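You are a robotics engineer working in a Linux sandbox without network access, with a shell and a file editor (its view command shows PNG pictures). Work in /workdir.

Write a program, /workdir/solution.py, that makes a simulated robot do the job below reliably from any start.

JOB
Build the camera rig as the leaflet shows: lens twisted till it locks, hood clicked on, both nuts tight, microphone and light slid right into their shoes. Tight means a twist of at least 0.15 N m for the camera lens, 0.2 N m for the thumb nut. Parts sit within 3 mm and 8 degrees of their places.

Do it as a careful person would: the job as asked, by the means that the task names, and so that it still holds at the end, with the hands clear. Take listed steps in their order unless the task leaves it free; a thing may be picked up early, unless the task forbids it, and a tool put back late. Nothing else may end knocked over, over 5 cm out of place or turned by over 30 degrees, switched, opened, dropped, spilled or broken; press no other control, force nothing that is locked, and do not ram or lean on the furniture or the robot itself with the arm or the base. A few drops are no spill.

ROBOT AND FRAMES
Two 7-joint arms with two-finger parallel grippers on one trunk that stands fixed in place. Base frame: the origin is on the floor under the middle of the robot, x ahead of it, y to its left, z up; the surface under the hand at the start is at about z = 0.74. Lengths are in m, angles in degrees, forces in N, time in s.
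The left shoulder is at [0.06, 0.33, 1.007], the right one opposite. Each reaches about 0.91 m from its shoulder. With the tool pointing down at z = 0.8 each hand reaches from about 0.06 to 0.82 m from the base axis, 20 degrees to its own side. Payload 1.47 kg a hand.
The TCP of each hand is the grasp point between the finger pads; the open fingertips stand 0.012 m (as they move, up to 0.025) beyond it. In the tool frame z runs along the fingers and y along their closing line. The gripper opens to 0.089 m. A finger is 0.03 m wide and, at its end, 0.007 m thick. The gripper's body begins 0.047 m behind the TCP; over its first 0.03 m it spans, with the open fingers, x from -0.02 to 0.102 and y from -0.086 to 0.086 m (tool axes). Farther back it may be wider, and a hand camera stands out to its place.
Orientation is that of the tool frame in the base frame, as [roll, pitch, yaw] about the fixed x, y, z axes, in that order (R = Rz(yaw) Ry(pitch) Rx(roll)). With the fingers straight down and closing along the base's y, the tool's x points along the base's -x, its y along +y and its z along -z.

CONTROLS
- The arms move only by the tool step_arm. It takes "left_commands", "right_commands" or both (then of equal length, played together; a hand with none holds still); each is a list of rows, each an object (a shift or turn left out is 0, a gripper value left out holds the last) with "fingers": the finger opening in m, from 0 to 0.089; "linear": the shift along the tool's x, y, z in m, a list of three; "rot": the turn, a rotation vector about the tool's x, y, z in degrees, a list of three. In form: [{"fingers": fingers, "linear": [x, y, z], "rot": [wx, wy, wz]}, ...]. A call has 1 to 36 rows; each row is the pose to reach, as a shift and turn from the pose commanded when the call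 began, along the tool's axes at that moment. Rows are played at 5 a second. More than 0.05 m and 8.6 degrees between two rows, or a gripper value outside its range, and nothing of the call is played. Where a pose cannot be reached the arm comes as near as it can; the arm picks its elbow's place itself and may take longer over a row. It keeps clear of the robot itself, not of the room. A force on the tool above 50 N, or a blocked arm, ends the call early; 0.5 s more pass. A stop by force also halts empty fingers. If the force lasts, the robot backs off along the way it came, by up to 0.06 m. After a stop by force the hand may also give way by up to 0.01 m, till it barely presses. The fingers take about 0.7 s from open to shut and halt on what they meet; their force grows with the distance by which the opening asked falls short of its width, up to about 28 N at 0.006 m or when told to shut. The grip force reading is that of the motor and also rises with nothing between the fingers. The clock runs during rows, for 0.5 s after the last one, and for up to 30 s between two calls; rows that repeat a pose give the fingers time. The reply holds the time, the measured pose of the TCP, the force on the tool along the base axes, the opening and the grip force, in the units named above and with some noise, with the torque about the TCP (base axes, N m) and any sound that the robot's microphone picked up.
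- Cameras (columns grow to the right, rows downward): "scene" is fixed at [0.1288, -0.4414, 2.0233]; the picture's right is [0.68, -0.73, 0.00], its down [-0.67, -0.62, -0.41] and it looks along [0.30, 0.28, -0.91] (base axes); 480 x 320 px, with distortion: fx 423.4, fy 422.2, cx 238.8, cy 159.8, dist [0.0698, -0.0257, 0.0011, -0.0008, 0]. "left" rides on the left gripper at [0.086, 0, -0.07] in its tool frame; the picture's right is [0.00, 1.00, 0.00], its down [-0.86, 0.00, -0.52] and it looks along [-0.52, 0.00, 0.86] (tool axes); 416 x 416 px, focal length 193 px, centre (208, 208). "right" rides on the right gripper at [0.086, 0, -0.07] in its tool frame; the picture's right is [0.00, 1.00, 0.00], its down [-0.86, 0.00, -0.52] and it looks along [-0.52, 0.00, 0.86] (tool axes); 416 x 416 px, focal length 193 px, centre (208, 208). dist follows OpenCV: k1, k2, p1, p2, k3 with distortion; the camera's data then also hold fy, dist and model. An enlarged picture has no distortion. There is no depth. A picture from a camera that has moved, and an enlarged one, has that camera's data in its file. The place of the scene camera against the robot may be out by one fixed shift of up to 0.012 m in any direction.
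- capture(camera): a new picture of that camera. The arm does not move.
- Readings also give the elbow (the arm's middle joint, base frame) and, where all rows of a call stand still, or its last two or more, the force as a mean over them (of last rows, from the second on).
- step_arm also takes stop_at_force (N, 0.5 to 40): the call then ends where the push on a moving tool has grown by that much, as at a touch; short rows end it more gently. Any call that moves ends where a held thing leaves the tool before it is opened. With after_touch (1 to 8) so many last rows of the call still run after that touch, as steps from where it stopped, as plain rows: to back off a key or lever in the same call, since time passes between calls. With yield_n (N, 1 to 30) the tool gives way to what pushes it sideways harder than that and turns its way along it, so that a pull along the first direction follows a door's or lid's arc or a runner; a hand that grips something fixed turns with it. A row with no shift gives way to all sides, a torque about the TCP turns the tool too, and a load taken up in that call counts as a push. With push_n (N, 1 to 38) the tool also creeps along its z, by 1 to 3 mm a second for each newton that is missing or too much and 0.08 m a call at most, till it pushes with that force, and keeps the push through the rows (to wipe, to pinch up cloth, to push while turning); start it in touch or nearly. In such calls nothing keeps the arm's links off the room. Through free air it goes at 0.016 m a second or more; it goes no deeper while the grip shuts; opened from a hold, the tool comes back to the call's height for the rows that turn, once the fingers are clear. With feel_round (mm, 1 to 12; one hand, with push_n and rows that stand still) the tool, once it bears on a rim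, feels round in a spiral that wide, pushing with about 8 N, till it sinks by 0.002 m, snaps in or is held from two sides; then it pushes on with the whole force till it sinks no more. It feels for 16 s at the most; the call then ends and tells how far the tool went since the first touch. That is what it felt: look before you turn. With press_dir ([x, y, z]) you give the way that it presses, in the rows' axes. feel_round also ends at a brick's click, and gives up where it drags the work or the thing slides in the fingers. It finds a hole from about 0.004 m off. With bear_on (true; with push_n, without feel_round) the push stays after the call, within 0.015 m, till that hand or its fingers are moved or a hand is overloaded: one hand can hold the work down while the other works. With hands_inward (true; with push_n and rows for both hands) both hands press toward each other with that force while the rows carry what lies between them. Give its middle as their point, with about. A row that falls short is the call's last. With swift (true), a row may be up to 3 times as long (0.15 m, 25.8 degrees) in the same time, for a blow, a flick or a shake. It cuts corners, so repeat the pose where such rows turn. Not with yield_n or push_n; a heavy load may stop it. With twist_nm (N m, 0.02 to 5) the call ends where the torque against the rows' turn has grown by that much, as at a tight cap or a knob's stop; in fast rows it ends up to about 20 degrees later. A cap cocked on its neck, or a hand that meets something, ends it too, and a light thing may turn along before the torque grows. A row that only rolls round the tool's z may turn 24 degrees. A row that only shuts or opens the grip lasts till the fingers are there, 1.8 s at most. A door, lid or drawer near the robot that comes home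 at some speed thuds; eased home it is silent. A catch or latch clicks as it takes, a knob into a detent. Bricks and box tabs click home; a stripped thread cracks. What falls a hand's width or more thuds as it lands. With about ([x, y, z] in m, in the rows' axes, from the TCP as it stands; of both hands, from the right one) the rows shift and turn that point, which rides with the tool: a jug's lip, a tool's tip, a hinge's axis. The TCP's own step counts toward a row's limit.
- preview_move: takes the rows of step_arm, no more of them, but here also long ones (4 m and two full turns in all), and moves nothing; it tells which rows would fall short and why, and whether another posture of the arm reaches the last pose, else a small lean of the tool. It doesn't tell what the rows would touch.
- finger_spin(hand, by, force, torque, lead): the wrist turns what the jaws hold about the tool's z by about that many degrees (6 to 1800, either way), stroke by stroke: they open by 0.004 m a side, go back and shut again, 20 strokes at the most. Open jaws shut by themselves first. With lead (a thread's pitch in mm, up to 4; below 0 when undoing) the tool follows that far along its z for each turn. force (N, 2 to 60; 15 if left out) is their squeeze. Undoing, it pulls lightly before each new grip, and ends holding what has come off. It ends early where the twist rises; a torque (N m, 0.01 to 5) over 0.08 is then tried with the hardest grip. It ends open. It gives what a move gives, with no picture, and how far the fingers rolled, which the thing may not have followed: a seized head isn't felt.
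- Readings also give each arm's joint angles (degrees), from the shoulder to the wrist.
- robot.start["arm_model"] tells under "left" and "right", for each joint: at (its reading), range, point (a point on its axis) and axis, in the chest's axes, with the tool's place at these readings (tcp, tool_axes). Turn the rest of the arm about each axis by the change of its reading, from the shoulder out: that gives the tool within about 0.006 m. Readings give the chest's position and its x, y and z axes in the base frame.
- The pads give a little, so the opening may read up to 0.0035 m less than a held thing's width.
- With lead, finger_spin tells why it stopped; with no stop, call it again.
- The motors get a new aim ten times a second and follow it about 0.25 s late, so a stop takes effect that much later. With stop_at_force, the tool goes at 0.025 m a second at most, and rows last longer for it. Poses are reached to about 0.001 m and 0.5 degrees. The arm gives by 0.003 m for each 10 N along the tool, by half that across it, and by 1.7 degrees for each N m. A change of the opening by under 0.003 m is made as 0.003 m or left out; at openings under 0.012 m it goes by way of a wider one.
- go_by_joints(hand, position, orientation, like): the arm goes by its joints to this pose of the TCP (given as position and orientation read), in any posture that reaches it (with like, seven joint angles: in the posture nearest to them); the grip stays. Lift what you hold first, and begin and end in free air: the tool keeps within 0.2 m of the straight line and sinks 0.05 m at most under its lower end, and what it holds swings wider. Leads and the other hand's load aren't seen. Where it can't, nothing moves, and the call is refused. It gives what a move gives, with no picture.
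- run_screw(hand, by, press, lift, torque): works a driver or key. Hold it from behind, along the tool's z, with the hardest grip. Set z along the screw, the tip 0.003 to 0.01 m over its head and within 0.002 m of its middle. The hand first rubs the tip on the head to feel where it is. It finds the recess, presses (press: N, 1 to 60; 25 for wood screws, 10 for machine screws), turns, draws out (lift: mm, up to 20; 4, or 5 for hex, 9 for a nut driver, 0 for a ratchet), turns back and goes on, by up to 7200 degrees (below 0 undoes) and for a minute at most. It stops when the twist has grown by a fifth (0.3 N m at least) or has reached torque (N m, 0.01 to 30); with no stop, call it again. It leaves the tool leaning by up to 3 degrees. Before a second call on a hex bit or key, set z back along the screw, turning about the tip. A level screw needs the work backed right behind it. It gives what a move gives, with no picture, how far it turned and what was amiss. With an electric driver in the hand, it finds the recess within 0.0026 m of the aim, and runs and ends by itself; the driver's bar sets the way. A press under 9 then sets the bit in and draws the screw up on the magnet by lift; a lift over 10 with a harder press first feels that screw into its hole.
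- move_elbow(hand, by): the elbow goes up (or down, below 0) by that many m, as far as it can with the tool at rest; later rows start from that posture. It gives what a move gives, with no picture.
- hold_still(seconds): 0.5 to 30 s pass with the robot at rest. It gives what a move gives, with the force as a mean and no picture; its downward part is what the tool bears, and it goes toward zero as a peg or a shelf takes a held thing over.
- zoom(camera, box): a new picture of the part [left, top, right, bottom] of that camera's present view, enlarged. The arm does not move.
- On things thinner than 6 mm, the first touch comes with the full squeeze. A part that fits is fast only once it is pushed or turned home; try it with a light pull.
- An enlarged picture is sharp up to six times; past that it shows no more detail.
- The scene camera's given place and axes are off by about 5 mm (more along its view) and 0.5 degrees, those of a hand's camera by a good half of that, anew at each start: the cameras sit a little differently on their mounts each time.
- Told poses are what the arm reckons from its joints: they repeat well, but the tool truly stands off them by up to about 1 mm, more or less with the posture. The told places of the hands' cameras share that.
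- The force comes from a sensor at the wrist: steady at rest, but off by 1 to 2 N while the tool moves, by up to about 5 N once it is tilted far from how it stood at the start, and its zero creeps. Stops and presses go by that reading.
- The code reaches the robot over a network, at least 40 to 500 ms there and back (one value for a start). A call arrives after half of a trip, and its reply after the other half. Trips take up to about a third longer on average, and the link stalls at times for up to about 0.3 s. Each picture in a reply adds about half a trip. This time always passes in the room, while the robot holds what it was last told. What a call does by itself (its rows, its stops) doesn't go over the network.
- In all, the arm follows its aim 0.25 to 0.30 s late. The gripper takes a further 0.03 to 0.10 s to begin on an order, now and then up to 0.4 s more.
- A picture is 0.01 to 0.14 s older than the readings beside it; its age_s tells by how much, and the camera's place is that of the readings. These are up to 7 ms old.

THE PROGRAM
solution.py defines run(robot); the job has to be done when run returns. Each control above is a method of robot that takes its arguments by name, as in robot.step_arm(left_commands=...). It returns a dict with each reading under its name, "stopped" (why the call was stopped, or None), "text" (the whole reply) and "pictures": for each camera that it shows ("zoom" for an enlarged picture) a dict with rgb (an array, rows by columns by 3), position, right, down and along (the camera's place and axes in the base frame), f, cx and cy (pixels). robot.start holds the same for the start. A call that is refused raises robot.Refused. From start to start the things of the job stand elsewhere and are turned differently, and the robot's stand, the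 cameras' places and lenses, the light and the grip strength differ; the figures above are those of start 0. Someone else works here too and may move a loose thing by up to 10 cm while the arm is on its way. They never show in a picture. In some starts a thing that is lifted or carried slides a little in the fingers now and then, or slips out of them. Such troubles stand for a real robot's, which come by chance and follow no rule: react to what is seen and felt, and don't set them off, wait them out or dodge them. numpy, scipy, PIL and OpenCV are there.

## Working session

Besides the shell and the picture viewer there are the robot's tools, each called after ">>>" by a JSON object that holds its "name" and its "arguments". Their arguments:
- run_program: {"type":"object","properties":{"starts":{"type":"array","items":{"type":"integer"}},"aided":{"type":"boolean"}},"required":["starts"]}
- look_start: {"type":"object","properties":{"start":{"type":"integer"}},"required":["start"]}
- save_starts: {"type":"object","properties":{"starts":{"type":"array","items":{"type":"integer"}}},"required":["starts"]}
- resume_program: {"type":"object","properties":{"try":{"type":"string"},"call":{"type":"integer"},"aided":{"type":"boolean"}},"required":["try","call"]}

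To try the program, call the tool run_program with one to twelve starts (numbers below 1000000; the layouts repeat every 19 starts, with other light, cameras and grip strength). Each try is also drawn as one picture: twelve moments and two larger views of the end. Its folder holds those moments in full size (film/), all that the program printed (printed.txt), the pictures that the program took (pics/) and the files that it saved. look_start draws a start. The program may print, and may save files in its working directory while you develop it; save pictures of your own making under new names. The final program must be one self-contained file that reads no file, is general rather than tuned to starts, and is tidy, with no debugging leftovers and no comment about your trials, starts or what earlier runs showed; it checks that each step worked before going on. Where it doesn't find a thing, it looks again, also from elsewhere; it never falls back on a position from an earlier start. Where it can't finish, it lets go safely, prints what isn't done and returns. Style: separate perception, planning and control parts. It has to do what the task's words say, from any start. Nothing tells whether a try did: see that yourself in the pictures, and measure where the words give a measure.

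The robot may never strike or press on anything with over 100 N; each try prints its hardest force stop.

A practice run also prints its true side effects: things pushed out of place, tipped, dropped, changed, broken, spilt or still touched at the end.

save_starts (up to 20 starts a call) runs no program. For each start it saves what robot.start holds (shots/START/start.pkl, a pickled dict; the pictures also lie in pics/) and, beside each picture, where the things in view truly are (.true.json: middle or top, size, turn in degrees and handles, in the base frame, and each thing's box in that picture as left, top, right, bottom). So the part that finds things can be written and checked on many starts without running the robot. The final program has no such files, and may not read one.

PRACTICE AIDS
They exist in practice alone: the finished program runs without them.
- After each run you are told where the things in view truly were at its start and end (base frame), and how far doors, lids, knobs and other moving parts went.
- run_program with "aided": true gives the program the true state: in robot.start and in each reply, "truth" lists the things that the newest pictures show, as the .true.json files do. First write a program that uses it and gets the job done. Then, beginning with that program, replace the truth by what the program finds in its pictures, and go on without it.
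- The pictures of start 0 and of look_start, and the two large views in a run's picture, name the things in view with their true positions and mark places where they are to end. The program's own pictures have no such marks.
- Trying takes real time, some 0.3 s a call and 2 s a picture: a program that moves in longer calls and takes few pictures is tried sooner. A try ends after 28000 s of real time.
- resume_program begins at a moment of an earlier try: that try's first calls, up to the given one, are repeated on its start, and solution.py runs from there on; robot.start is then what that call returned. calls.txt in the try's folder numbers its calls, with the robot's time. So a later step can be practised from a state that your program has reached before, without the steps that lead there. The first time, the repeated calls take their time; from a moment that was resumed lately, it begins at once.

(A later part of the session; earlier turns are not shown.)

>>> {"name": "run_program", "arguments": {"starts": [240,241,242,243,244,245,246,247,248,249,250,251], "aided": false}}

```text
start 240: the program ran to its end; ended at 1374 s after 582 calls; force stops 0; side effects: none; picture: runs/062_start240/film.png
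truly, at the start (base frame, m): rig base middle [0.576, -0.008, 0.793], turned -81.0 degrees; video camera middle [0.434, 0.069, 0.765], turned -86.0 degrees; battery pack middle [0.446, -0.283, 0.765], turned -175.0 degrees; top bar middle [0.723, 0.122, 0.762], turned -88.0 degrees; wooden grip middle [0.362, 0.134, 0.777], turned 81.0 degrees; wooden grip middle [0.552, 0.209, 0.777], turned 87.0 degrees; shotgun microphone middle [0.411, 0.247, 0.758], turned 97.0 degrees; video light middle [0.494, -0.207, 0.77], turned -52.0 degrees; amber filter middle [0.578, -0.21, 0.774], turned -66.0 degrees; camera lens middle [0.426, -0.047, 0.764], turned -110.0 degrees; lens hood middle [0.37, -0.176, 0.751], turned -75.0 degrees; thumb nut middle [0.606, 0.207, 0.747], turned 113.0 degrees; thumb nut middle [0.59, 0.257, 0.747], turned 93.0 degrees; filter block middle [0.577, -0.211, 0.749], turned -66.0 degrees; large sail middle [0.455, -0.359, 0.784], turned -90.0 degrees; large sail middle [0.455, -0.414, 0.784], turned -90.0 degrees
truly, at the end (base frame, m): rig base middle [0.576, -0.01, 0.793], turned -82.0 degrees; video camera middle [0.556, -0.013, 0.787], turned -82.0 degrees; battery pack middle [0.608, -0.006, 0.778], turned 98.0 degrees; top bar middle [0.559, -0.013, 0.835], turned -82.0 degrees; wooden grip middle [0.574, -0.119, 0.79], turned 88.0 degrees; wooden grip middle [0.545, 0.094, 0.79], turned 159.0 degrees; shotgun microphone middle [0.56, 0.035, 0.854], turned -82.0 degrees; video light middle [0.576, -0.059, 0.866], turned -83.0 degrees; amber filter middle [0.57, -0.059, 0.883], turned -83.0 degrees; camera lens middle [0.512, -0.019, 0.786], turned -82.0 degrees; lens hood middle [0.484, -0.023, 0.786], turned -82.0 degrees;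 thumb nut middle [0.574, -0.12, 0.843], turned 103.0 degrees; thumb nut middle [0.544, 0.094, 0.843], turned -55.0 degrees; large sail middle [0.455, -0.414, 0.784], turned -90.0 degrees; large sail middle [0.455, -0.469, 0.784], turned -90.0 degrees; large sail middle [0.455, -0.359, 0.784], turned -90.0 degrees
The rig is built.

start 241: the program ran to its end; ended at 757 s after 353 calls; force stops 0; side effects: rig bar is still touched; picture: runs/062_start241/film.png
truly, at the start (base frame, m): rig base middle [0.668, -0.11, 0.793], turned -90.0 degrees; video camera middle [0.442, -0.019, 0.765], turned -91.0 degrees; battery pack middle [0.766, -0.238, 0.765], turned 104.0 degrees; top bar middle [0.791, -0.048, 0.762], turned -87.0 degrees; wooden grip middle [0.714, 0.129, 0.777], turned 78.0 degrees; wooden grip middle [0.566, 0.019, 0.777], turned -65.0 degrees; shotgun microphone middle [0.488, 0.081, 0.758], turned -75.0 degrees; video light middle [0.561, -0.282, 0.77], turned -52.0 degrees; amber filter middle [0.726, -0.358, 0.774], turned -79.0 degrees; camera lens middle [0.532, -0.12, 0.764], turned 50.0 degrees; lens hood middle [0.438, -0.212, 0.751], turned 11.0 degrees; thumb nut middle [0.656, 0.057, 0.747], turned -2.0 degrees; thumb nut middle [0.597, 0.134, 0.747], turned 96.0 degrees; large sail middle [0.505, -0.458, 0.784], turned -90.0 degrees; large sail middle [0.505, -0.513, 0.784], turned -90.0 degrees; sail stand middle [0.505, -0.515, 0.775], turned -90.0 degrees
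truly, at the end (base frame, m): rig base middle [0.673, -0.113, 0.793], turned -91.0 degrees; video camera middle [0.644, -0.112, 0.791], turned -91.0 degrees; battery pack middle [0.693, -0.112, 0.779], turned -91.0 degrees; top bar middle [0.336, -0.414, 1.054], turned 16.0 degrees; wooden grip middle [0.657, -0.005, 0.79], turned 76.0 degrees; wooden grip middle [0.654, -0.22, 0.79], turned -96.0 degrees; shotgun microphone middle [0.488, 0.081, 0.758], turned -75.0 degrees; video light middle [0.561, -0.282, 0.77], turned -52.0 degrees; amber filter middle [0.726, -0.358, 0.774], turned -79.0 degrees; camera lens middle [0.602, -0.112, 0.778], turned 77.0 degrees; lens hood middle [0.574, -0.111, 0.77], turned -128.0 degrees; thumb nut middle [0.656, 0.057, 0.747], turned -2.0 degrees; thumb nut middle [0.597, 0.134, 0.747], turned 96.0 degrees; large sail middle [0.505, -0.458, 0.784], turned -90.0 degrees; large sail middle [0.505, -0.513, 0.784], turned -90.0 degrees; large sail middle [0.505, -0.568, 0.784], turned -90.0 degrees
hood: the hood does not show in the fingers
bar: the bar does not show in the fingers
bar: the bar does not show in the fingers
bar: there is no place to set the bar down
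bar: the bar does not show in the fingers
bar: the bar does not show in the fingers
bar: there is no place to set the bar down
bar: the bar does not show in the fingers
giving up on the bar
Not done: bar, left nut, right nut, microphone, light, filter

start 242: the program ran to its end; ended at 1390 s after 539 calls; force stops 0; side effects: none; picture: runs/062_start242/film.png
truly, at the start (base frame, m): rig base middle [0.618, -0.102, 0.793], turned -93.0 degrees; video camera middle [0.415, -0.022, 0.765], turned -145.0 degrees; battery pack middle [0.398, -0.296, 0.765], turned 37.0 degrees; top bar middle [0.737, -0.138, 0.762], turned -98.0 degrees; wooden grip middle [0.467, 0.081, 0.777], turned 89.0 degrees; wooden grip middle [0.713, 0.103, 0.777], turned 124.0 degrees; shotgun microphone middle [0.368, 0.1, 0.758], turned 8.0 degrees; video light middle [0.476, -0.31, 0.77], turned 61.0 degrees; amber filter middle [0.727, -0.331, 0.774], turned -115.0 degrees; camera lens middle [0.364, -0.138, 0.764], turned -96.0 degrees; lens hood middle [0.498, -0.134, 0.751], turned -86.0 degrees; thumb nut middle [0.591, 0.067, 0.747], turned 123.0 degrees; thumb nut middle [0.468, 0.156, 0.747], turned -123.0 degrees; large sail middle [0.455, -0.459, 0.784], turned -90.0 degrees
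truly, at the end (base frame, m): rig base middle [0.624, -0.105, 0.793], turned -94.0 degrees; video camera middle [0.603, -0.103, 0.787], turned -94.0 degrees; battery pack middle [0.655, -0.107, 0.778], turned -94.0 degrees; top bar middle [0.606, -0.103, 0.835], turned -94.0 degrees; wooden grip middle [0.599, -0.211, 0.79], turned 84.0 degrees; wooden grip middle [0.614, 0.005, 0.79], turned 151.0 degrees; shotgun microphone middle [0.616, -0.056, 0.854], turned -94.0 degrees; video light middle [0.613, -0.152, 0.866], turned -94.0 degrees; amber filter middle [0.607, -0.151, 0.883], turned -94.0 degrees; camera lens middle [0.559, -0.099, 0.786], turned 86.0 degrees; lens hood middle [0.531, -0.097, 0.786], turned -94.0 degrees; thumb nut middle [0.598, -0.211, 0.843], turned 57.0 degrees; thumb nut middle [0.614, 0.004, 0.843], turned -149.0 degrees; large sail middle [0.455, -0.459, 0.784], turned -90.0 degrees; large sail middle [0.455, -0.514, 0.784], turned -90.0 degrees; large sail middle [0.455, -0.569, 0.784], turned -90.0 degrees
The rig is built.

start 243: the program ran to its end; ended at 1724 s after 668 calls; force stops 0; side effects: none; picture: runs/062_start243/film.png
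truly, at the start (base frame, m): rig base middle [0.622, -0.112, 0.793], turned -91.0 degrees; video camera middle [0.426, -0.021, 0.765], turned -47.0 degrees; battery pack middle [0.558, -0.442, 0.765], turned -69.0 degrees; top bar middle [0.741, -0.068, 0.762], turned -96.0 degrees; wooden grip middle [0.412, 0.157, 0.777], turned 176.0 degrees; wooden grip middle [0.607, 0.084, 0.777], turned -108.0 degrees; shotgun microphone middle [0.408, 0.085, 0.758], turned -83.0 degrees; video light middle [0.486, -0.283, 0.77], turned -107.0 degrees; amber filter middle [0.585, -0.321, 0.774], turned -102.0 degrees; camera lens middle [0.4, -0.131, 0.764], turned -98.0 degrees; lens hood middle [0.408, -0.33, 0.751], turned -151.0 degrees; thumb nut middle [0.544, 0.099, 0.747], turned -8.0 degrees; thumb nut middle [0.592, 0.15, 0.747], turned -163.0 degrees; large sail middle [0.455, -0.458, 0.784], turned -90.0 degrees; filter block middle [0.584, -0.321, 0.749], turned -102.0 degrees; large sail middle [0.455, -0.513, 0.784], turned -90.0 degrees
truly, at the end (base frame, m): rig base middle [0.627, -0.114, 0.793], turned -92.0 degrees; video camera middle [0.606, -0.113, 0.787], turned -92.0 degrees; battery pack middle [0.659, -0.115, 0.778], turned 88.0 degrees; top bar middle [0.61, -0.113, 0.835], turned -92.0 degrees; wooden grip middle [0.605, -0.221, 0.79], turned 92.0 degrees; wooden grip middle [0.614, -0.006, 0.79], turned 40.0 degrees; shotgun microphone middle [0.619, -0.065, 0.854], turned -92.0 degrees; video light middle [0.618, -0.161, 0.866], turned -91.0 degrees; amber filter middle [0.612, -0.161, 0.883], turned -91.0 degrees; camera lens middle [0.562, -0.111, 0.786], turned 88.0 degrees; lens hood middle [0.533, -0.11, 0.786], turned 88.0 degrees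; thumb nut middle [0.605, -0.221, 0.843], turned -30.0 degrees; thumb nut middle [0.613, -0.005, 0.843], turned 175.0 degrees; large sail middle [0.455, -0.458, 0.784], turned -90.0 degrees; large sail middle [0.455, -0.513, 0.784], turned -90.0 degrees; large sail middle [0.455, -0.568, 0.784], turned -90.0 degrees
camera: the camera is not all the way in
camera: the camera is not in its place
hood: the hood does not show in the fingers
hood: the hood slipped out of the fingers
left grip: it slipped
The rig is built.

start 244: the program ran to its end; ended at 1319 s after 563 calls; force stops 0; side effects: none; picture: runs/062_start244/film.png
truly, at the start (base frame, m): rig base middle [0.608, -0.199, 0.793], turned 83.0 degrees; video camera middle [0.423, -0.11, 0.765], turned -90.0 degrees; battery pack middle [0.426, -0.419, 0.765], turned 104.0 degrees; top bar middle [0.73, -0.177, 0.762], turned -91.0 degrees; wooden grip middle [0.742, -0.012, 0.777], turned -70.0 degrees; wooden grip middle [0.601, -0.023, 0.777], turned 144.0 degrees; shotgun microphone middle [0.387, 0.036, 0.758], turned -29.0 degrees; video light middle [0.508, -0.43, 0.77], turned -48.0 degrees; amber filter middle [0.733, -0.371, 0.774], turned -97.0 degrees; camera lens middle [0.39, -0.215, 0.764], turned -73.0 degrees; lens hood middle [0.421, -0.317, 0.751], turned -78.0 degrees; thumb nut middle [0.473, -0.205, 0.747], turned -163.0 degrees; thumb nut middle [0.527, -0.001, 0.747], turned 43.0 degrees; large sail middle [0.455, -0.558, 0.784], turned -90.0 degrees; long mast middle [0.62, -0.565, 0.813], turned -90.0 degrees; large sail middle [0.455, -0.613, 0.784], turned -90.0 degrees
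truly, at the end (base frame, m): rig base middle [0.614, -0.202, 0.793], turned -97.0 degrees; video camera middle [0.594, -0.199, 0.787], turned -98.0 degrees; battery pack middle [0.646, -0.206, 0.778], turned -97.0 degrees; top bar middle [0.596, -0.199, 0.835], turned -98.0 degrees; wooden grip middle [0.611, -0.093, 0.79], turned 12.0 degrees; wooden grip middle [0.582, -0.307, 0.79], turned -163.0 degrees; shotgun microphone middle [0.61, -0.153, 0.854], turned -97.0 degrees; video light middle [0.6, -0.249, 0.866], turned -98.0 degrees; amber filter middle [0.594, -0.248, 0.883], turned -98.0 degrees; camera lens middle [0.55, -0.193, 0.786], turned -98.0 degrees; lens hood middle [0.522, -0.189, 0.786], turned -98.0 degrees; thumb nut middle [0.582, -0.307, 0.843], turned 173.0 degrees; thumb nut middle [0.61, -0.093, 0.843], turned 10.0 degrees; large sail middle [0.455, -0.558, 0.784], turned -90.0 degrees; large sail middle [0.455, -0.613, 0.784], turned -90.0 degrees; large sail middle [0.455, -0.668, 0.784], turned -90.0 degrees
left nut: the left nut is not where it was
The rig is built.

start 245: the program ran to its end; ended at 1258 s after 502 calls; force stops 0; side effects: none; picture: runs/062_start245/film.png
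truly, at the start (base frame, m): rig base middle [0.614, -0.079, 0.793], turned -80.0 degrees; video camera middle [0.457, -0.042, 0.765], turned -9.0 degrees; battery pack middle [0.45, -0.354, 0.765], turned -57.0 degrees; top bar middle [0.749, -0.117, 0.762], turned -95.0 degrees; wooden grip middle [0.648, 0.128, 0.777], turned -97.0 degrees; wooden grip middle [0.346, 0.033, 0.777], turned -87.0 degrees; shotgun microphone middle [0.462, 0.126, 0.758], turned 43.0 degrees; video light middle [0.526, -0.361, 0.77], turned -42.0 degrees; amber filter middle [0.643, -0.308, 0.774], turned -77.0 degrees; camera lens middle [0.398, -0.129, 0.764], turned -90.0 degrees; lens hood middle [0.413, -0.243, 0.751], turned -6.0 degrees; thumb nut middle [0.474, 0.034, 0.747], turned 180.0 degrees; thumb nut middle [0.551, 0.155, 0.747], turned -129.0 degrees; large sail middle [0.455, -0.458, 0.784], turned -90.0 degrees; filter block middle [0.642, -0.309, 0.749], turned -77.0 degrees; large sail middle [0.455, -0.513, 0.784], turned -90.0 degrees
truly, at the end (base frame, m): rig base middle [0.619, -0.081, 0.793], turned -81.0 degrees; video camera middle [0.599, -0.084, 0.787], turned -81.0 degrees; battery pack middle [0.651, -0.076, 0.778], turned -81.0 degrees; top bar middle [0.602, -0.084, 0.835], turned -81.0 degrees; wooden grip middle [0.586, 0.023, 0.79], turned -26.0 degrees; wooden grip middle [0.619, -0.191, 0.79], turned -78.0 degrees; shotgun microphone middle [0.601, -0.036, 0.854], turned -81.0 degrees; video light middle [0.62, -0.13, 0.866], turned -80.0 degrees; amber filter middle [0.614, -0.132, 0.883], turned -80.0 degrees; camera lens middle [0.555, -0.091, 0.786], turned 99.0 degrees; lens hood middle [0.527, -0.095, 0.786], turned -81.0 degrees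; thumb nut middle [0.619, -0.19, 0.843], turned 179.0 degrees; thumb nut middle [0.585, 0.023, 0.843], turned -140.0 degrees; large sail middle [0.455, -0.458, 0.784], turned -90.0 degrees; large sail middle [0.455, -0.513, 0.784], turned -90.0 degrees; large sail middle [0.455, -0.568, 0.784], turned -90.0 degrees
The rig is built.

start 246: the program ran to its end; ended at 1512 s after 565 calls; force stops 0; side effects: none; picture: runs/062_start246/film.png
truly, at the start (base frame, m): rig base middle [0.679, -0.043, 0.793], turned -84.0 degrees; video camera middle [0.532, 0.03, 0.765], turned -104.0 degrees; battery pack middle [0.472, -0.259, 0.765], turned 46.0 degrees; top bar middle [0.793, 0.034, 0.762], turned -90.0 degrees; wooden grip middle [0.657, -0.215, 0.777], turned -153.0 degrees; wooden grip middle [0.763, 0.197, 0.777], turned 77.0 degrees; shotgun microphone middle [0.468, 0.165, 0.758], turned 56.0 degrees; video light middle [0.551, -0.308, 0.77], turned 63.0 degrees; amber filter middle [0.77, -0.243, 0.774], turned -76.0 degrees; camera lens middle [0.433, 0.047, 0.764], turned 153.0 degrees; lens hood middle [0.54, -0.114, 0.751], turned -69.0 degrees; thumb nut middle [0.693, 0.191, 0.747], turned 80.0 degrees; thumb nut middle [0.574, 0.14, 0.747], turned 71.0 degrees; large sail middle [0.505, -0.408, 0.784], turned -90.0 degrees; large sail middle [0.505, -0.463, 0.784], turned -90.0 degrees; long mast middle [0.67, -0.415, 0.813], turned -90.0 degrees
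truly, at the end (base frame, m): rig base middle [0.684, -0.044, 0.793], turned -84.0 degrees; video camera middle [0.663, -0.046, 0.787], turned -84.0 degrees; battery pack middle [0.715, -0.041, 0.778], turned 96.0 degrees; top bar middle [0.666, -0.047, 0.835], turned -84.0 degrees; wooden grip middle [0.677, -0.153, 0.79], turned -149.0 degrees; wooden grip middle [0.656, 0.062, 0.79], turned 53.0 degrees; shotgun microphone middle [0.668, 0.002, 0.854], turned -85.0 degrees; video light middle [0.681, -0.093, 0.866], turned -84.0 degrees; amber filter middle [0.675, -0.093, 0.883], turned -84.0 degrees; camera lens middle [0.619, -0.05, 0.786], turned 96.0 degrees; lens hood middle [0.591, -0.053, 0.786], turned -84.0 degrees; thumb nut middle [0.656, 0.061, 0.843], turned 66.0 degrees; thumb nut middle [0.677, -0.154, 0.843], turned 54.0 degrees; large sail middle [0.505, -0.408, 0.784], turned -90.0 degrees; large sail middle [0.505, -0.463, 0.784], turned -90.0 degrees; large sail middle [0.505, -0.518, 0.784], turned -90.0 degrees
hood: the hood is not where it was
The rig is built.

start 247: the program ran to its end; ended at 1529 s after 583 calls; force stops 0; side effects: none; picture: runs/062_start247/film.png
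truly, at the start (base frame, m): rig base middle [0.572, -0.14, 0.793], turned -99.0 degrees; video camera middle [0.4, -0.078, 0.765], turned -86.0 degrees; battery pack middle [0.446, -0.419, 0.765], turned 166.0 degrees; top bar middle [0.732, -0.218, 0.762], turned -79.0 degrees; wooden grip middle [0.694, 0.041, 0.777], turned -29.0 degrees; wooden grip middle [0.355, 0.119, 0.777], turned -145.0 degrees; shotgun microphone middle [0.431, 0.054, 0.758], turned -16.0 degrees; video light middle [0.49, -0.338, 0.77], turned -176.0 degrees; amber filter middle [0.605, -0.397, 0.774], turned -74.0 degrees; camera lens middle [0.429, -0.186, 0.764], turned -81.0 degrees; lens hood middle [0.396, -0.28, 0.751], turned -34.0 degrees; thumb nut middle [0.58, 0.087, 0.747], turned -43.0 degrees; thumb nut middle [0.497, 0.06, 0.747], turned 124.0 degrees
truly, at the end (base frame, m): rig base middle [0.573, -0.135, 0.793], turned -98.0 degrees; video camera middle [0.553, -0.132, 0.787], turned -98.0 degrees; top bar middle [0.556, -0.133, 0.835], turned -98.0 degrees; wooden grip middle [0.542, -0.24, 0.79], turned -97.0 degrees; wooden grip middle [0.571, -0.025, 0.79], turned -148.0 degrees; shotgun microphone middle [0.57, -0.087, 0.854], turned -98.0 degrees; video light middle [0.56, -0.182, 0.866], turned -98.0 degrees; amber filter middle [0.554, -0.181, 0.883], turned 82.0 degrees; camera lens middle [0.51, -0.126, 0.786], turned 82.0 degrees; lens hood middle [0.481, -0.123, 0.786], turned -98.0 degrees; thumb nut middle [0.571, -0.025, 0.843], turned -71.0 degrees; thumb nut middle [0.541, -0.239, 0.843], turned 66.0 degrees; large sail middle [0.455, -0.508, 0.784], turned -90.0 degrees; large sail middle [0.455, -0.563, 0.784], turned -90.0 degrees; large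 sail middle [0.455, -0.618, 0.784], turned -90.0 degrees; sail stand middle [0.455, -0.565, 0.775], turned -90.0 degrees
filter: the filter did not stay where it was set down
The rig is built.

start 248: the program ran to its end; ended at 1278 s after 495 calls; force stops 0; side effects: none; picture: runs/062_start248/film.png
truly, at the start (base frame, m): rig base middle [0.618, -0.11, 0.793], turned -90.0 degrees; video camera middle [0.448, 0.002, 0.765], turned -175.0 degrees; battery pack middle [0.505, -0.094, 0.765], turned -20.0 degrees; top bar middle [0.745, -0.051, 0.762], turned -96.0 degrees; wooden grip middle [0.422, 0.177, 0.777], turned -57.0 degrees; wooden grip middle [0.596, 0.112, 0.777], turned 0.0 degrees; shotgun microphone middle [0.409, 0.097, 0.758], turned -40.0 degrees; video light middle [0.56, -0.291, 0.77], turned 88.0 degrees; amber filter middle [0.628, -0.337, 0.774], turned -105.0 degrees; camera lens middle [0.422, -0.134, 0.764], turned -87.0 degrees; lens hood middle [0.417, -0.376, 0.751], turned 104.0 degrees; thumb nut middle [0.56, 0.064, 0.747], turned 11.0 degrees; thumb nut middle [0.527, 0.133, 0.747], turned -3.0 degrees; large sail middle [0.455, -0.458, 0.784], turned -90.0 degrees; filter block middle [0.627, -0.337, 0.749], turned -105.0 degrees; large sail middle [0.455, -0.513, 0.784], turned -90.0 degrees
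truly, at the end (base frame, m): rig base middle [0.621, -0.112, 0.793], turned -90.0 degrees; video camera middle [0.6, -0.111, 0.787], turned -90.0 degrees; battery pack middle [0.653, -0.112, 0.778], turned -90.0 degrees; top bar middle [0.603, -0.112, 0.835], turned -90.0 degrees; wooden grip middle [0.604, -0.004, 0.79], turned -59.0 degrees; wooden grip middle [0.604, -0.22, 0.79], turned 60.0 degrees; shotgun microphone middle [0.611, -0.064, 0.854], turned -90.0 degrees; video light middle [0.614, -0.16, 0.866], turned -90.0 degrees; amber filter middle [0.608, -0.16, 0.883], turned -90.0 degrees; camera lens middle [0.556, -0.111, 0.786], turned 90.0 degrees; lens hood middle [0.528, -0.111, 0.786], turned -90.0 degrees; thumb nut middle [0.603, -0.22, 0.843], turned -12.0 degrees; thumb nut middle [0.604, -0.004, 0.843], turned -24.0 degrees; large sail middle [0.455, -0.458, 0.784], turned -90.0 degrees; large sail middle [0.455, -0.513, 0.784], turned -90.0 degrees; large sail middle [0.455, -0.568, 0.784], turned -90.0 degrees
The rig is built.

start 249: the program ran to its end; ended at 1487 s after 554 calls; force stops 0; side effects: none; picture: runs/062_start249/film.png
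truly, at the start (base frame, m): rig base middle [0.6, -0.029, 0.793], turned 88.0 degrees; video camera middle [0.417, 0.074, 0.765], turned -174.0 degrees; battery pack middle [0.477, -0.161, 0.765], turned 2.0 degrees; top bar middle [0.747, -0.1, 0.762], turned -91.0 degrees; wooden grip middle [0.35, 0.155, 0.777], turned 114.0 degrees; wooden grip middle [0.459, 0.164, 0.777], turned 64.0 degrees; shotgun microphone middle [0.373, 0.242, 0.758], turned 6.0 degrees; video light middle [0.5, -0.214, 0.77], turned 17.0 degrees; amber filter middle [0.577, -0.246, 0.774], turned -98.0 degrees; camera lens middle [0.398, -0.024, 0.764], turned 0.0 degrees; lens hood middle [0.377, -0.228, 0.751], turned 44.0 degrees; thumb nut middle [0.543, 0.177, 0.747], turned -97.0 degrees; thumb nut middle [0.6, 0.153, 0.747], turned -100.0 degrees; large sail middle [0.455, -0.358, 0.784], turned -90.0 degrees; filter block middle [0.576, -0.246, 0.749], turned -98.0 degrees; large sail middle [0.455, -0.413, 0.784], turned -90.0 degrees
truly, at the end (base frame, m): rig base middle [0.606, -0.026, 0.793], turned -92.0 degrees; video camera middle [0.585, -0.026, 0.787], turned -92.0 degrees; battery pack middle [0.638, -0.027, 0.778], turned 88.0 degrees; top bar middle [0.589, -0.025, 0.835], turned -91.0 degrees; wooden grip middle [0.586, -0.133, 0.79], turned 112.0 degrees; wooden grip middle [0.591, 0.083, 0.79], turned 63.0 degrees; shotgun microphone middle [0.597, 0.023, 0.854], turned -91.0 degrees; video light middle [0.598, -0.073, 0.866], turned -91.0 degrees; amber filter middle [0.592, -0.073, 0.883], turned -91.0 degrees; camera lens middle [0.541, -0.024, 0.786], turned 88.0 degrees; lens hood middle [0.512, -0.024, 0.786], turned 88.0 degrees; thumb nut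 middle [0.591, 0.083, 0.843], turned -116.0 degrees; thumb nut middle [0.585, -0.133, 0.843], turned -87.0 degrees; large sail middle [0.455, -0.413, 0.784], turned -90.0 degrees; large sail middle [0.455, -0.468, 0.784], turned -90.0 degrees; large sail middle [0.455, -0.358, 0.784], turned -90.0 degrees
camera: the camera is not where it was
The rig is built.

start 250: the program ran to its end; ended at 1524 s after 594 calls; force stops 0; side effects: none; picture: runs/062_start250/film.png
truly, at the start (base frame, m): rig base middle [0.633, -0.102, 0.793], turned -89.0 degrees; video camera middle [0.433, -0.026, 0.765], turned -86.0 degrees; battery pack middle [0.358, -0.105, 0.765], turned 98.0 degrees; top bar middle [0.746, -0.085, 0.762], turned -92.0 degrees; wooden grip middle [0.52, -0.055, 0.777], turned -128.0 degrees; wooden grip middle [0.518, -0.166, 0.777], turned -87.0 degrees; shotgun microphone middle [0.42, 0.099, 0.758], turned -31.0 degrees; video light middle [0.533, -0.321, 0.77], turned -65.0 degrees; amber filter middle [0.667, -0.344, 0.774], turned -114.0 degrees; camera lens middle [0.439, -0.146, 0.764], turned -6.0 degrees; lens hood middle [0.418, -0.27, 0.751], turned 27.0 degrees; thumb nut middle [0.56, 0.088, 0.747], turned -96.0 degrees; thumb nut middle [0.505, 0.146, 0.747], turned 156.0 degrees; large sail middle [0.455, -0.458, 0.784], turned -90.0 degrees; large sail middle [0.455, -0.513, 0.784], turned -90.0 degrees; long mast middle [0.62, -0.465, 0.813], turned -90.0 degrees
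truly, at the end (base frame, m): rig base middle [0.635, -0.104, 0.793], turned -90.0 degrees; video camera middle [0.614, -0.104, 0.787], turned -90.0 degrees; battery pack middle [0.667, -0.104, 0.778], turned 90.0 degrees; top bar middle [0.617, -0.104, 0.835], turned -90.0 degrees; wooden grip middle [0.617, 0.004, 0.79], turned -130.0 degrees; wooden grip middle [0.618, -0.212, 0.79], turned -87.0 degrees; shotgun microphone middle [0.625, -0.056, 0.854], turned -90.0 degrees; video light middle [0.628, -0.152, 0.866], turned -90.0 degrees; amber filter middle [0.622, -0.151, 0.883], turned -90.0 degrees; camera lens middle [0.57, -0.104, 0.786], turned -90.0 degrees; lens hood middle [0.542, -0.104, 0.786], turned -90.0 degrees; thumb nut middle [0.617, -0.212, 0.843], turned -144.0 degrees; thumb nut middle [0.618, 0.004, 0.843], turned 133.0 degrees; large sail middle [0.455, -0.458, 0.784], turned -90.0 degrees; large sail middle [0.455, -0.513, 0.784], turned -90.0 degrees; large sail middle [0.455, -0.568, 0.784], turned -90.0 degrees
right nut: the right nut is not where it was
The rig is built.

start 251: the program ran to its end; ended at 1401 s after 512 calls; force stops 0; side effects: none; picture: runs/062_start251/film.png
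truly, at the start (base frame, m): rig base middle [0.619, -0.127, 0.793], turned -87.0 degrees; video camera middle [0.429, -0.019, 0.765], turned -96.0 degrees; battery pack middle [0.749, -0.334, 0.765], turned -171.0 degrees; top bar middle [0.746, -0.142, 0.762], turned -86.0 degrees; wooden grip middle [0.735, 0.022, 0.777], turned 18.0 degrees; wooden grip middle [0.61, 0.093, 0.777], turned 129.0 degrees; shotgun microphone middle [0.394, 0.1, 0.758], turned 55.0 degrees; video light middle [0.503, -0.356, 0.77], turned 155.0 degrees; amber filter middle [0.616, -0.334, 0.774], turned -89.0 degrees; camera lens middle [0.478, -0.135, 0.764], turned -102.0 degrees; lens hood middle [0.407, -0.236, 0.751], turned -88.0 degrees; thumb nut middle [0.508, 0.059, 0.747], turned -25.0 degrees; thumb nut middle [0.525, 0.109, 0.747], turned -175.0 degrees; large sail middle [0.455, -0.459, 0.784], turned -90.0 degrees
truly, at the end (base frame, m): rig base middle [0.624, -0.128, 0.793], turned -87.0 degrees; video camera middle [0.603, -0.128, 0.787], turned -87.0 degrees; battery pack middle [0.656, -0.126, 0.778], turned -87.0 degrees; top bar middle [0.607, -0.129, 0.835], turned -87.0 degrees; wooden grip middle [0.611, -0.236, 0.79], turned 110.0 degrees; wooden grip middle [0.602, -0.02, 0.79], turned 161.0 degrees; shotgun microphone middle [0.612, -0.081, 0.854], turned -87.0 degrees; video light middle [0.62, -0.176, 0.866], turned -88.0 degrees; amber filter middle [0.613, -0.175, 0.883], turned -88.0 degrees; camera lens middle [0.559, -0.13, 0.786], turned 93.0 degrees; lens hood middle [0.531, -0.131, 0.786], turned -87.0 degrees; thumb nut middle [0.611, -0.236, 0.843], turned -42.0 degrees; thumb nut middle [0.602, -0.021, 0.843], turned 165.0 degrees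; large sail middle [0.455, -0.459, 0.784], turned -90.0 degrees; large sail middle [0.455, -0.514, 0.784], turned -90.0 degrees; large sail middle [0.455, -0.569, 0.784], turned -90.0 degrees
The rig is built.
```

View /workdir/runs/062_start241/film.png

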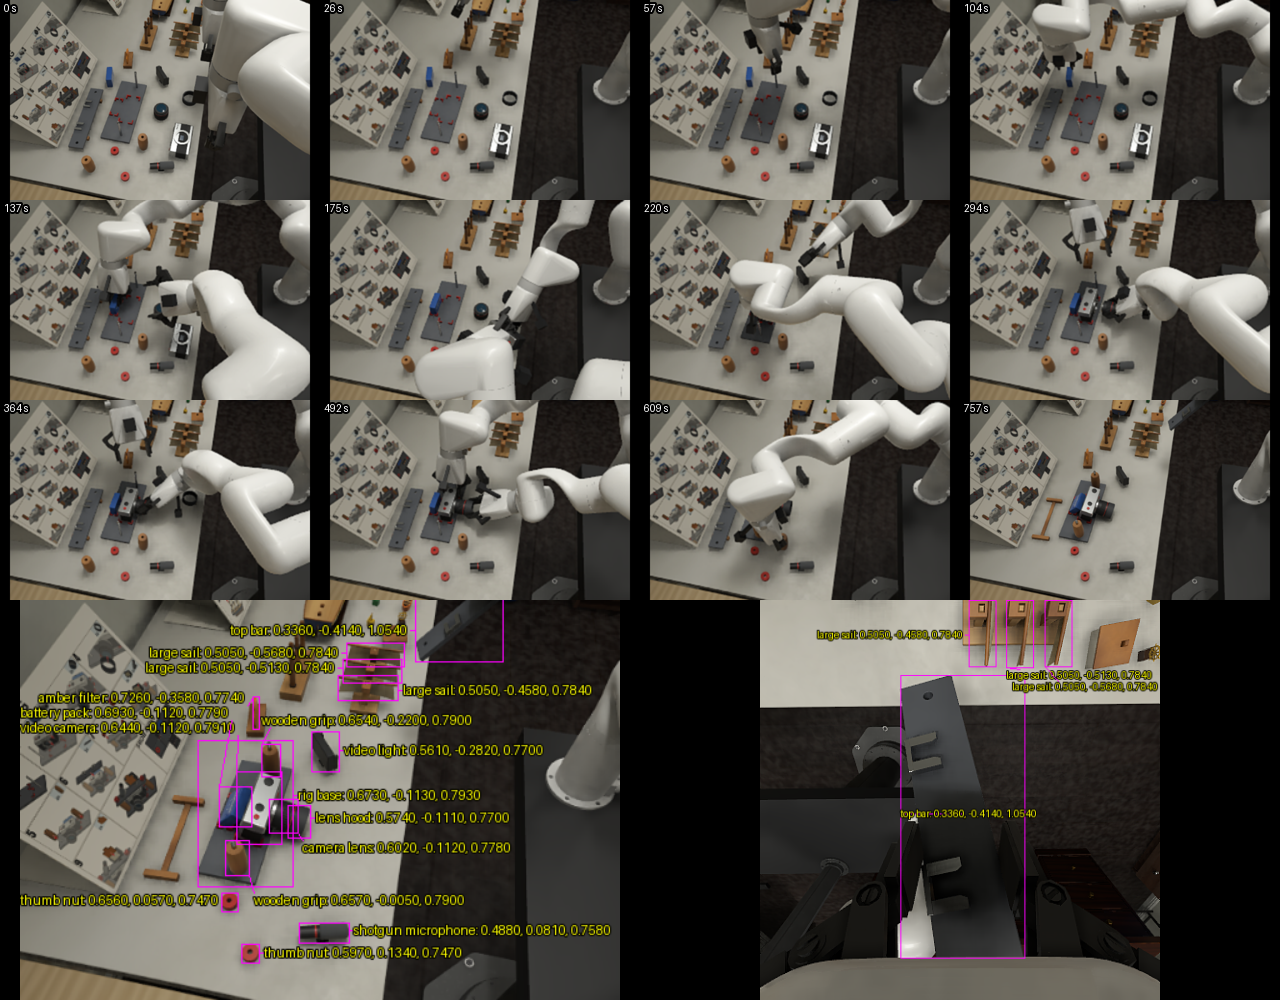

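View /workdir/runs/062_start247/film.png

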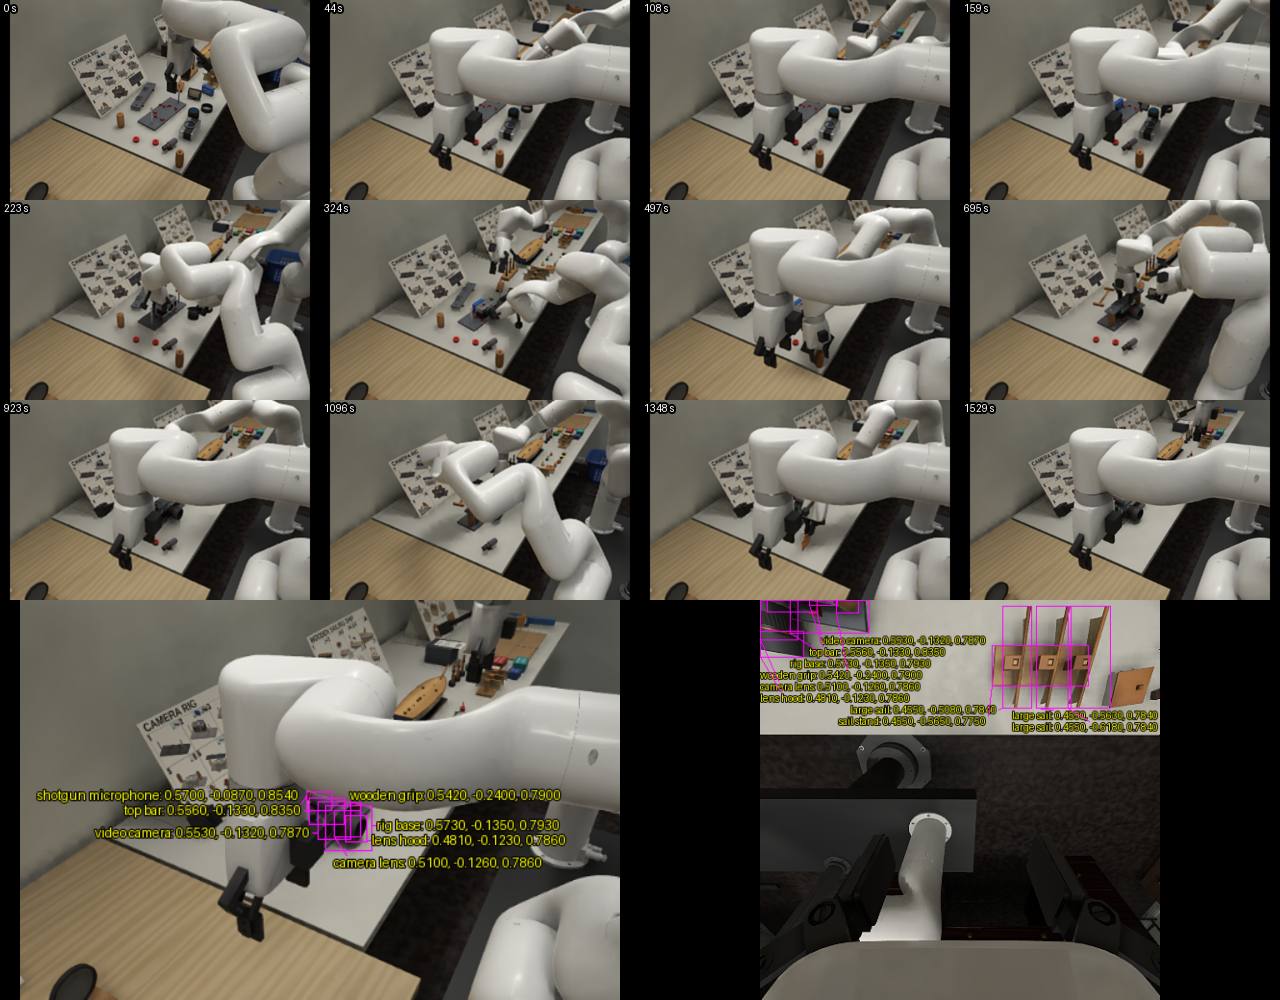

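```bash
cd /workdir; ls runs/062_start241 runs/062_start241/pics | head -120 | tr '\n' ' '; echo; cut -c1-150 runs/062_start241/calls.txt | sed -n 60,260p
```

```text
runs/062_start241: calls.txt film film.png pics printed.txt solution.py  runs/062_start241/pics: 000_left.json 000_left.png 000_right.json 000_right.png 000_scene.json 000_scene.png 004_left.json 004_left.png 006_left.json 006_left.png 008_left.json 008_left.png 011_left.json 011_left.png 013_left.json 013_left.png 015_left.json 015_left.png 019_right.json 019_right.png 021_right.json 021_right.png 024_right.json 024_right.png 026_right.json 026_right.png 028_right.json 028_right.png 031_right.json 031_right.png 034_zoom.json 034_zoom.png 036_zoom.json 036_zoom.png 039_zoom.json 039_zoom.png 042_zoom.json 042_zoom.png 044_zoom.json 044_zoom.png 048_zoom.json 048_zoom.png 051_zoom.json 051_zoom.png 053_zoom.json 053_zoom.png 056_zoom.json 056_zoom.png 058_zoom.json 058_zoom.png 064_zoom.json 064_zoom.png 066_zoom.json 066_zoom.png 071_zoom.json 071_zoom.png 077_zoom.json 077_zoom.png 078_zoom.json 078_zoom.png 082_zoom.json 082_zoom.png 083_zoom.json 083_zoom.png 090_zoom.json 090_zoom.png 091_zoom.json 091_zoom.png 099_zoom.json 099_zoom.png 101_zoom.json 101_zoom.png 108_zoom.json 108_zoom.png 112_zoom.json 112_zoom.png 113_zoom.json 113_zoom.png 120_zoom.json 120_zoom.png 130_zoom.json 130_zoom.png 131_zoom.json 131_zoom.png 134_zoom.json 134_zoom.png 135_zoom.json 135_zoom.png 143_zoom.json 143_zoom.png 144_zoom.json 144_zoom.png 151_zoom.json 151_zoom.png 154_zoom.json 154_zoom.png 158_zoom.json 158_zoom.png 169_zoom.json 169_zoom.png 170_zoom.json 170_zoom.png 174_zoom.json 174_zoom.png 175_zoom.json 175_zoom.png 223_zoom.json 223_zoom.png 224_zoom.json 224_zoom.png 231_zoom.json 
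60 123.7 s go_by_joints
61 125.8 s step_arm
62 125.9 s zoom
63 126.1 s zoom
64 128.1 s step_arm
65 130.8 s step_arm
66 130.9 s zoom
67 131.2 s zoom
68 133.7 s step_arm
69 134.8 s step_arm
70 136.7 s step_arm
71 137.8 s step_arm
72 139.9 s step_arm
73 140.1 s zoom
74 140.3 s zoom
75 145.2 s step_arm
76 147.9 s go_by_joints
77 150.4 s step_arm
78 153.2 s go_by_joints
79 156.3 s step_arm
80 156.4 s zoom
81 158.9 s step_arm
82 159.1 s zoom
83 162.3 s step_arm
84 164.1 s step_arm
85 165.8 s step_arm
86 166.1 s preview_move
87 170.6 s step_arm
88 170.7 s zoom
89 174.9 s go_by_joints
90 177.2 s step_arm
91 177.4 s zoom
92 177.6 s zoom
93 181.0 s step_arm
94 183.9 s step_arm
95 185.7 s step_arm
96 187.2 s step_arm
97 190.4 s step_arm
98 190.5 s zoom
99 192.8 s step_arm
100 195.8 s go_by_joints
101 197.9 s go_by_joints
102 198.2 s preview_move
103 203.3 s step_arm
104 207.1 s go_by_joints
105 209.2 s step_arm
106 209.4 s zoom
107 209.7 s zoom
108 213.7 s step_arm
109 216.2 s step_arm
110 216.3 s zoom
111 216.6 s zoom
112 220.0 s step_arm
113 221.9 s step_arm
114 223.6 s step_arm
115 225.3 s step_arm
116 227.2 s step_arm
117 229.3 s step_arm
118 229.5 s zoom
119 229.7 s zoom
120 249.7 s step_arm
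121 253.2 s go_by_joints
122 255.5 s step_arm
123 258.2 s go_by_joints
124 261.6 s step_arm
125 261.7 s zoom
126 264.4 s step_arm
127 264.6 s zoom
128 267.3 s step_arm
129 269.2 s step_arm
130 270.9 s step_arm
131 271.1 s zoom
132 271.4 s preview_move
133 272.2 s preview_move
134 275.4 s step_arm
135 278.8 s go_by_joints
136 281.6 s go_by_joints
137 284.7 s step_arm
138 288.2 s go_by_joints
139 289.8 s step_arm
140 290.0 s zoom
141 290.2 s zoom
142 294.5 s step_arm
143 296.4 s step_arm
144 296.5 s zoom
145 296.8 s zoom
146 300.4 s step_arm
147 301.5 s step_arm
148 302.6 s step_arm
149 303.7 s step_arm
150 304.8 s step_arm
151 305.9 s step_arm
152 307.0 s step_arm
153 308.9 s step_arm
154 310.2 s step_arm
155 311.3 s step_arm
156 312.3 s step_arm
157 313.4 s step_arm
158 315.3 s step_arm
159 316.6 s step_arm
160 317.7 s step_arm
161 318.8 s step_arm
162 319.9 s step_arm
163 321.9 s step_arm
164 323.2 s step_arm
165 324.3 s step_arm
166 325.4 s step_arm
167 328.1 s step_arm
168 329.9 s step_arm
169 331.4 s step_arm
170 336.9 s step_arm
171 338.6 s step_arm
172 340.3 s step_arm
173 341.4 s step_arm
174 344.1 s step_arm
175 345.7 s step_arm
176 347.2 s step_arm
177 350.4 s step_arm
178 351.9 s step_arm
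179 353.4 s step_arm
180 354.9 s step_arm
181 356.4 s step_arm
182 357.9 s step_arm
183 359.4 s step_arm
184 361.0 s step_arm
185 362.5 s step_arm
186 364.0 s step_arm
187 365.1 s step_arm
188 367.0 s step_arm
189 367.1 s zoom
190 367.4 s zoom
191 373.3 s step_arm
192 376.5 s go_by_joints
193 379.4 s step_arm
194 384.1 s go_by_joints
195 387.2 s step_arm
196 387.4 s zoom
197 389.9 s step_arm
198 390.0 s zoom
199 392.7 s step_arm
200 394.6 s step_arm
201 396.3 s step_arm
202 396.4 s zoom
203 396.7 s preview_move
204 401.4 s step_arm
205 404.5 s go_by_joints
206 406.4 s step_arm
207 406.6 s zoom
208 406.8 s zoom
209 410.7 s step_arm
210 412.6 s step_arm
211 412.8 s zoom
212 413.0 s zoom
213 418.6 s step_arm
214 420.5 s step_arm
215 423.8 s step_arm
216 425.5 s step_arm
217 425.7 s zoom
218 428.7 s go_by_joints
219 428.9 s preview_move
220 432.6 s step_arm
221 435.6 s go_by_joints
222 437.4 s step_arm
223 437.6 s zoom
224 437.9 s zoom
225 442.8 s step_arm
226 444.7 s step_arm
227 444.9 s zoom
228 445.1 s zoom
229 450.2 s step_arm
230 451.3 s step_arm
231 452.4 s step_arm
232 454.7 s step_arm
233 458.5 s go_by_joints
234 461.1 s step_arm
235 465.6 s step_arm
236 467.3 s step_arm
237 467.4 s zoom
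238 467.7 s zoom
239 471.9 s step_arm
240 472.9 s step_arm
241 474.2 s step_arm
242 491.7 s step_arm
243 493.4 s step_arm
244 495.2 s step_arm
245 496.9 s step_arm
246 498.7 s step_arm
247 500.4 s step_arm
248 501.6 s step_arm
249 503.3 s step_arm
250 504.9 s step_arm
251 506.7 s step_arm
252 508.4 s step_arm
253 510.1 s step_arm
254 511.7 s step_arm
255 513.4 s step_arm
256 515.1 s step_arm
257 516.8 s step_arm
258 518.5 s step_arm
259 519.6 s step_arm
260 521.5 s step_arm
```

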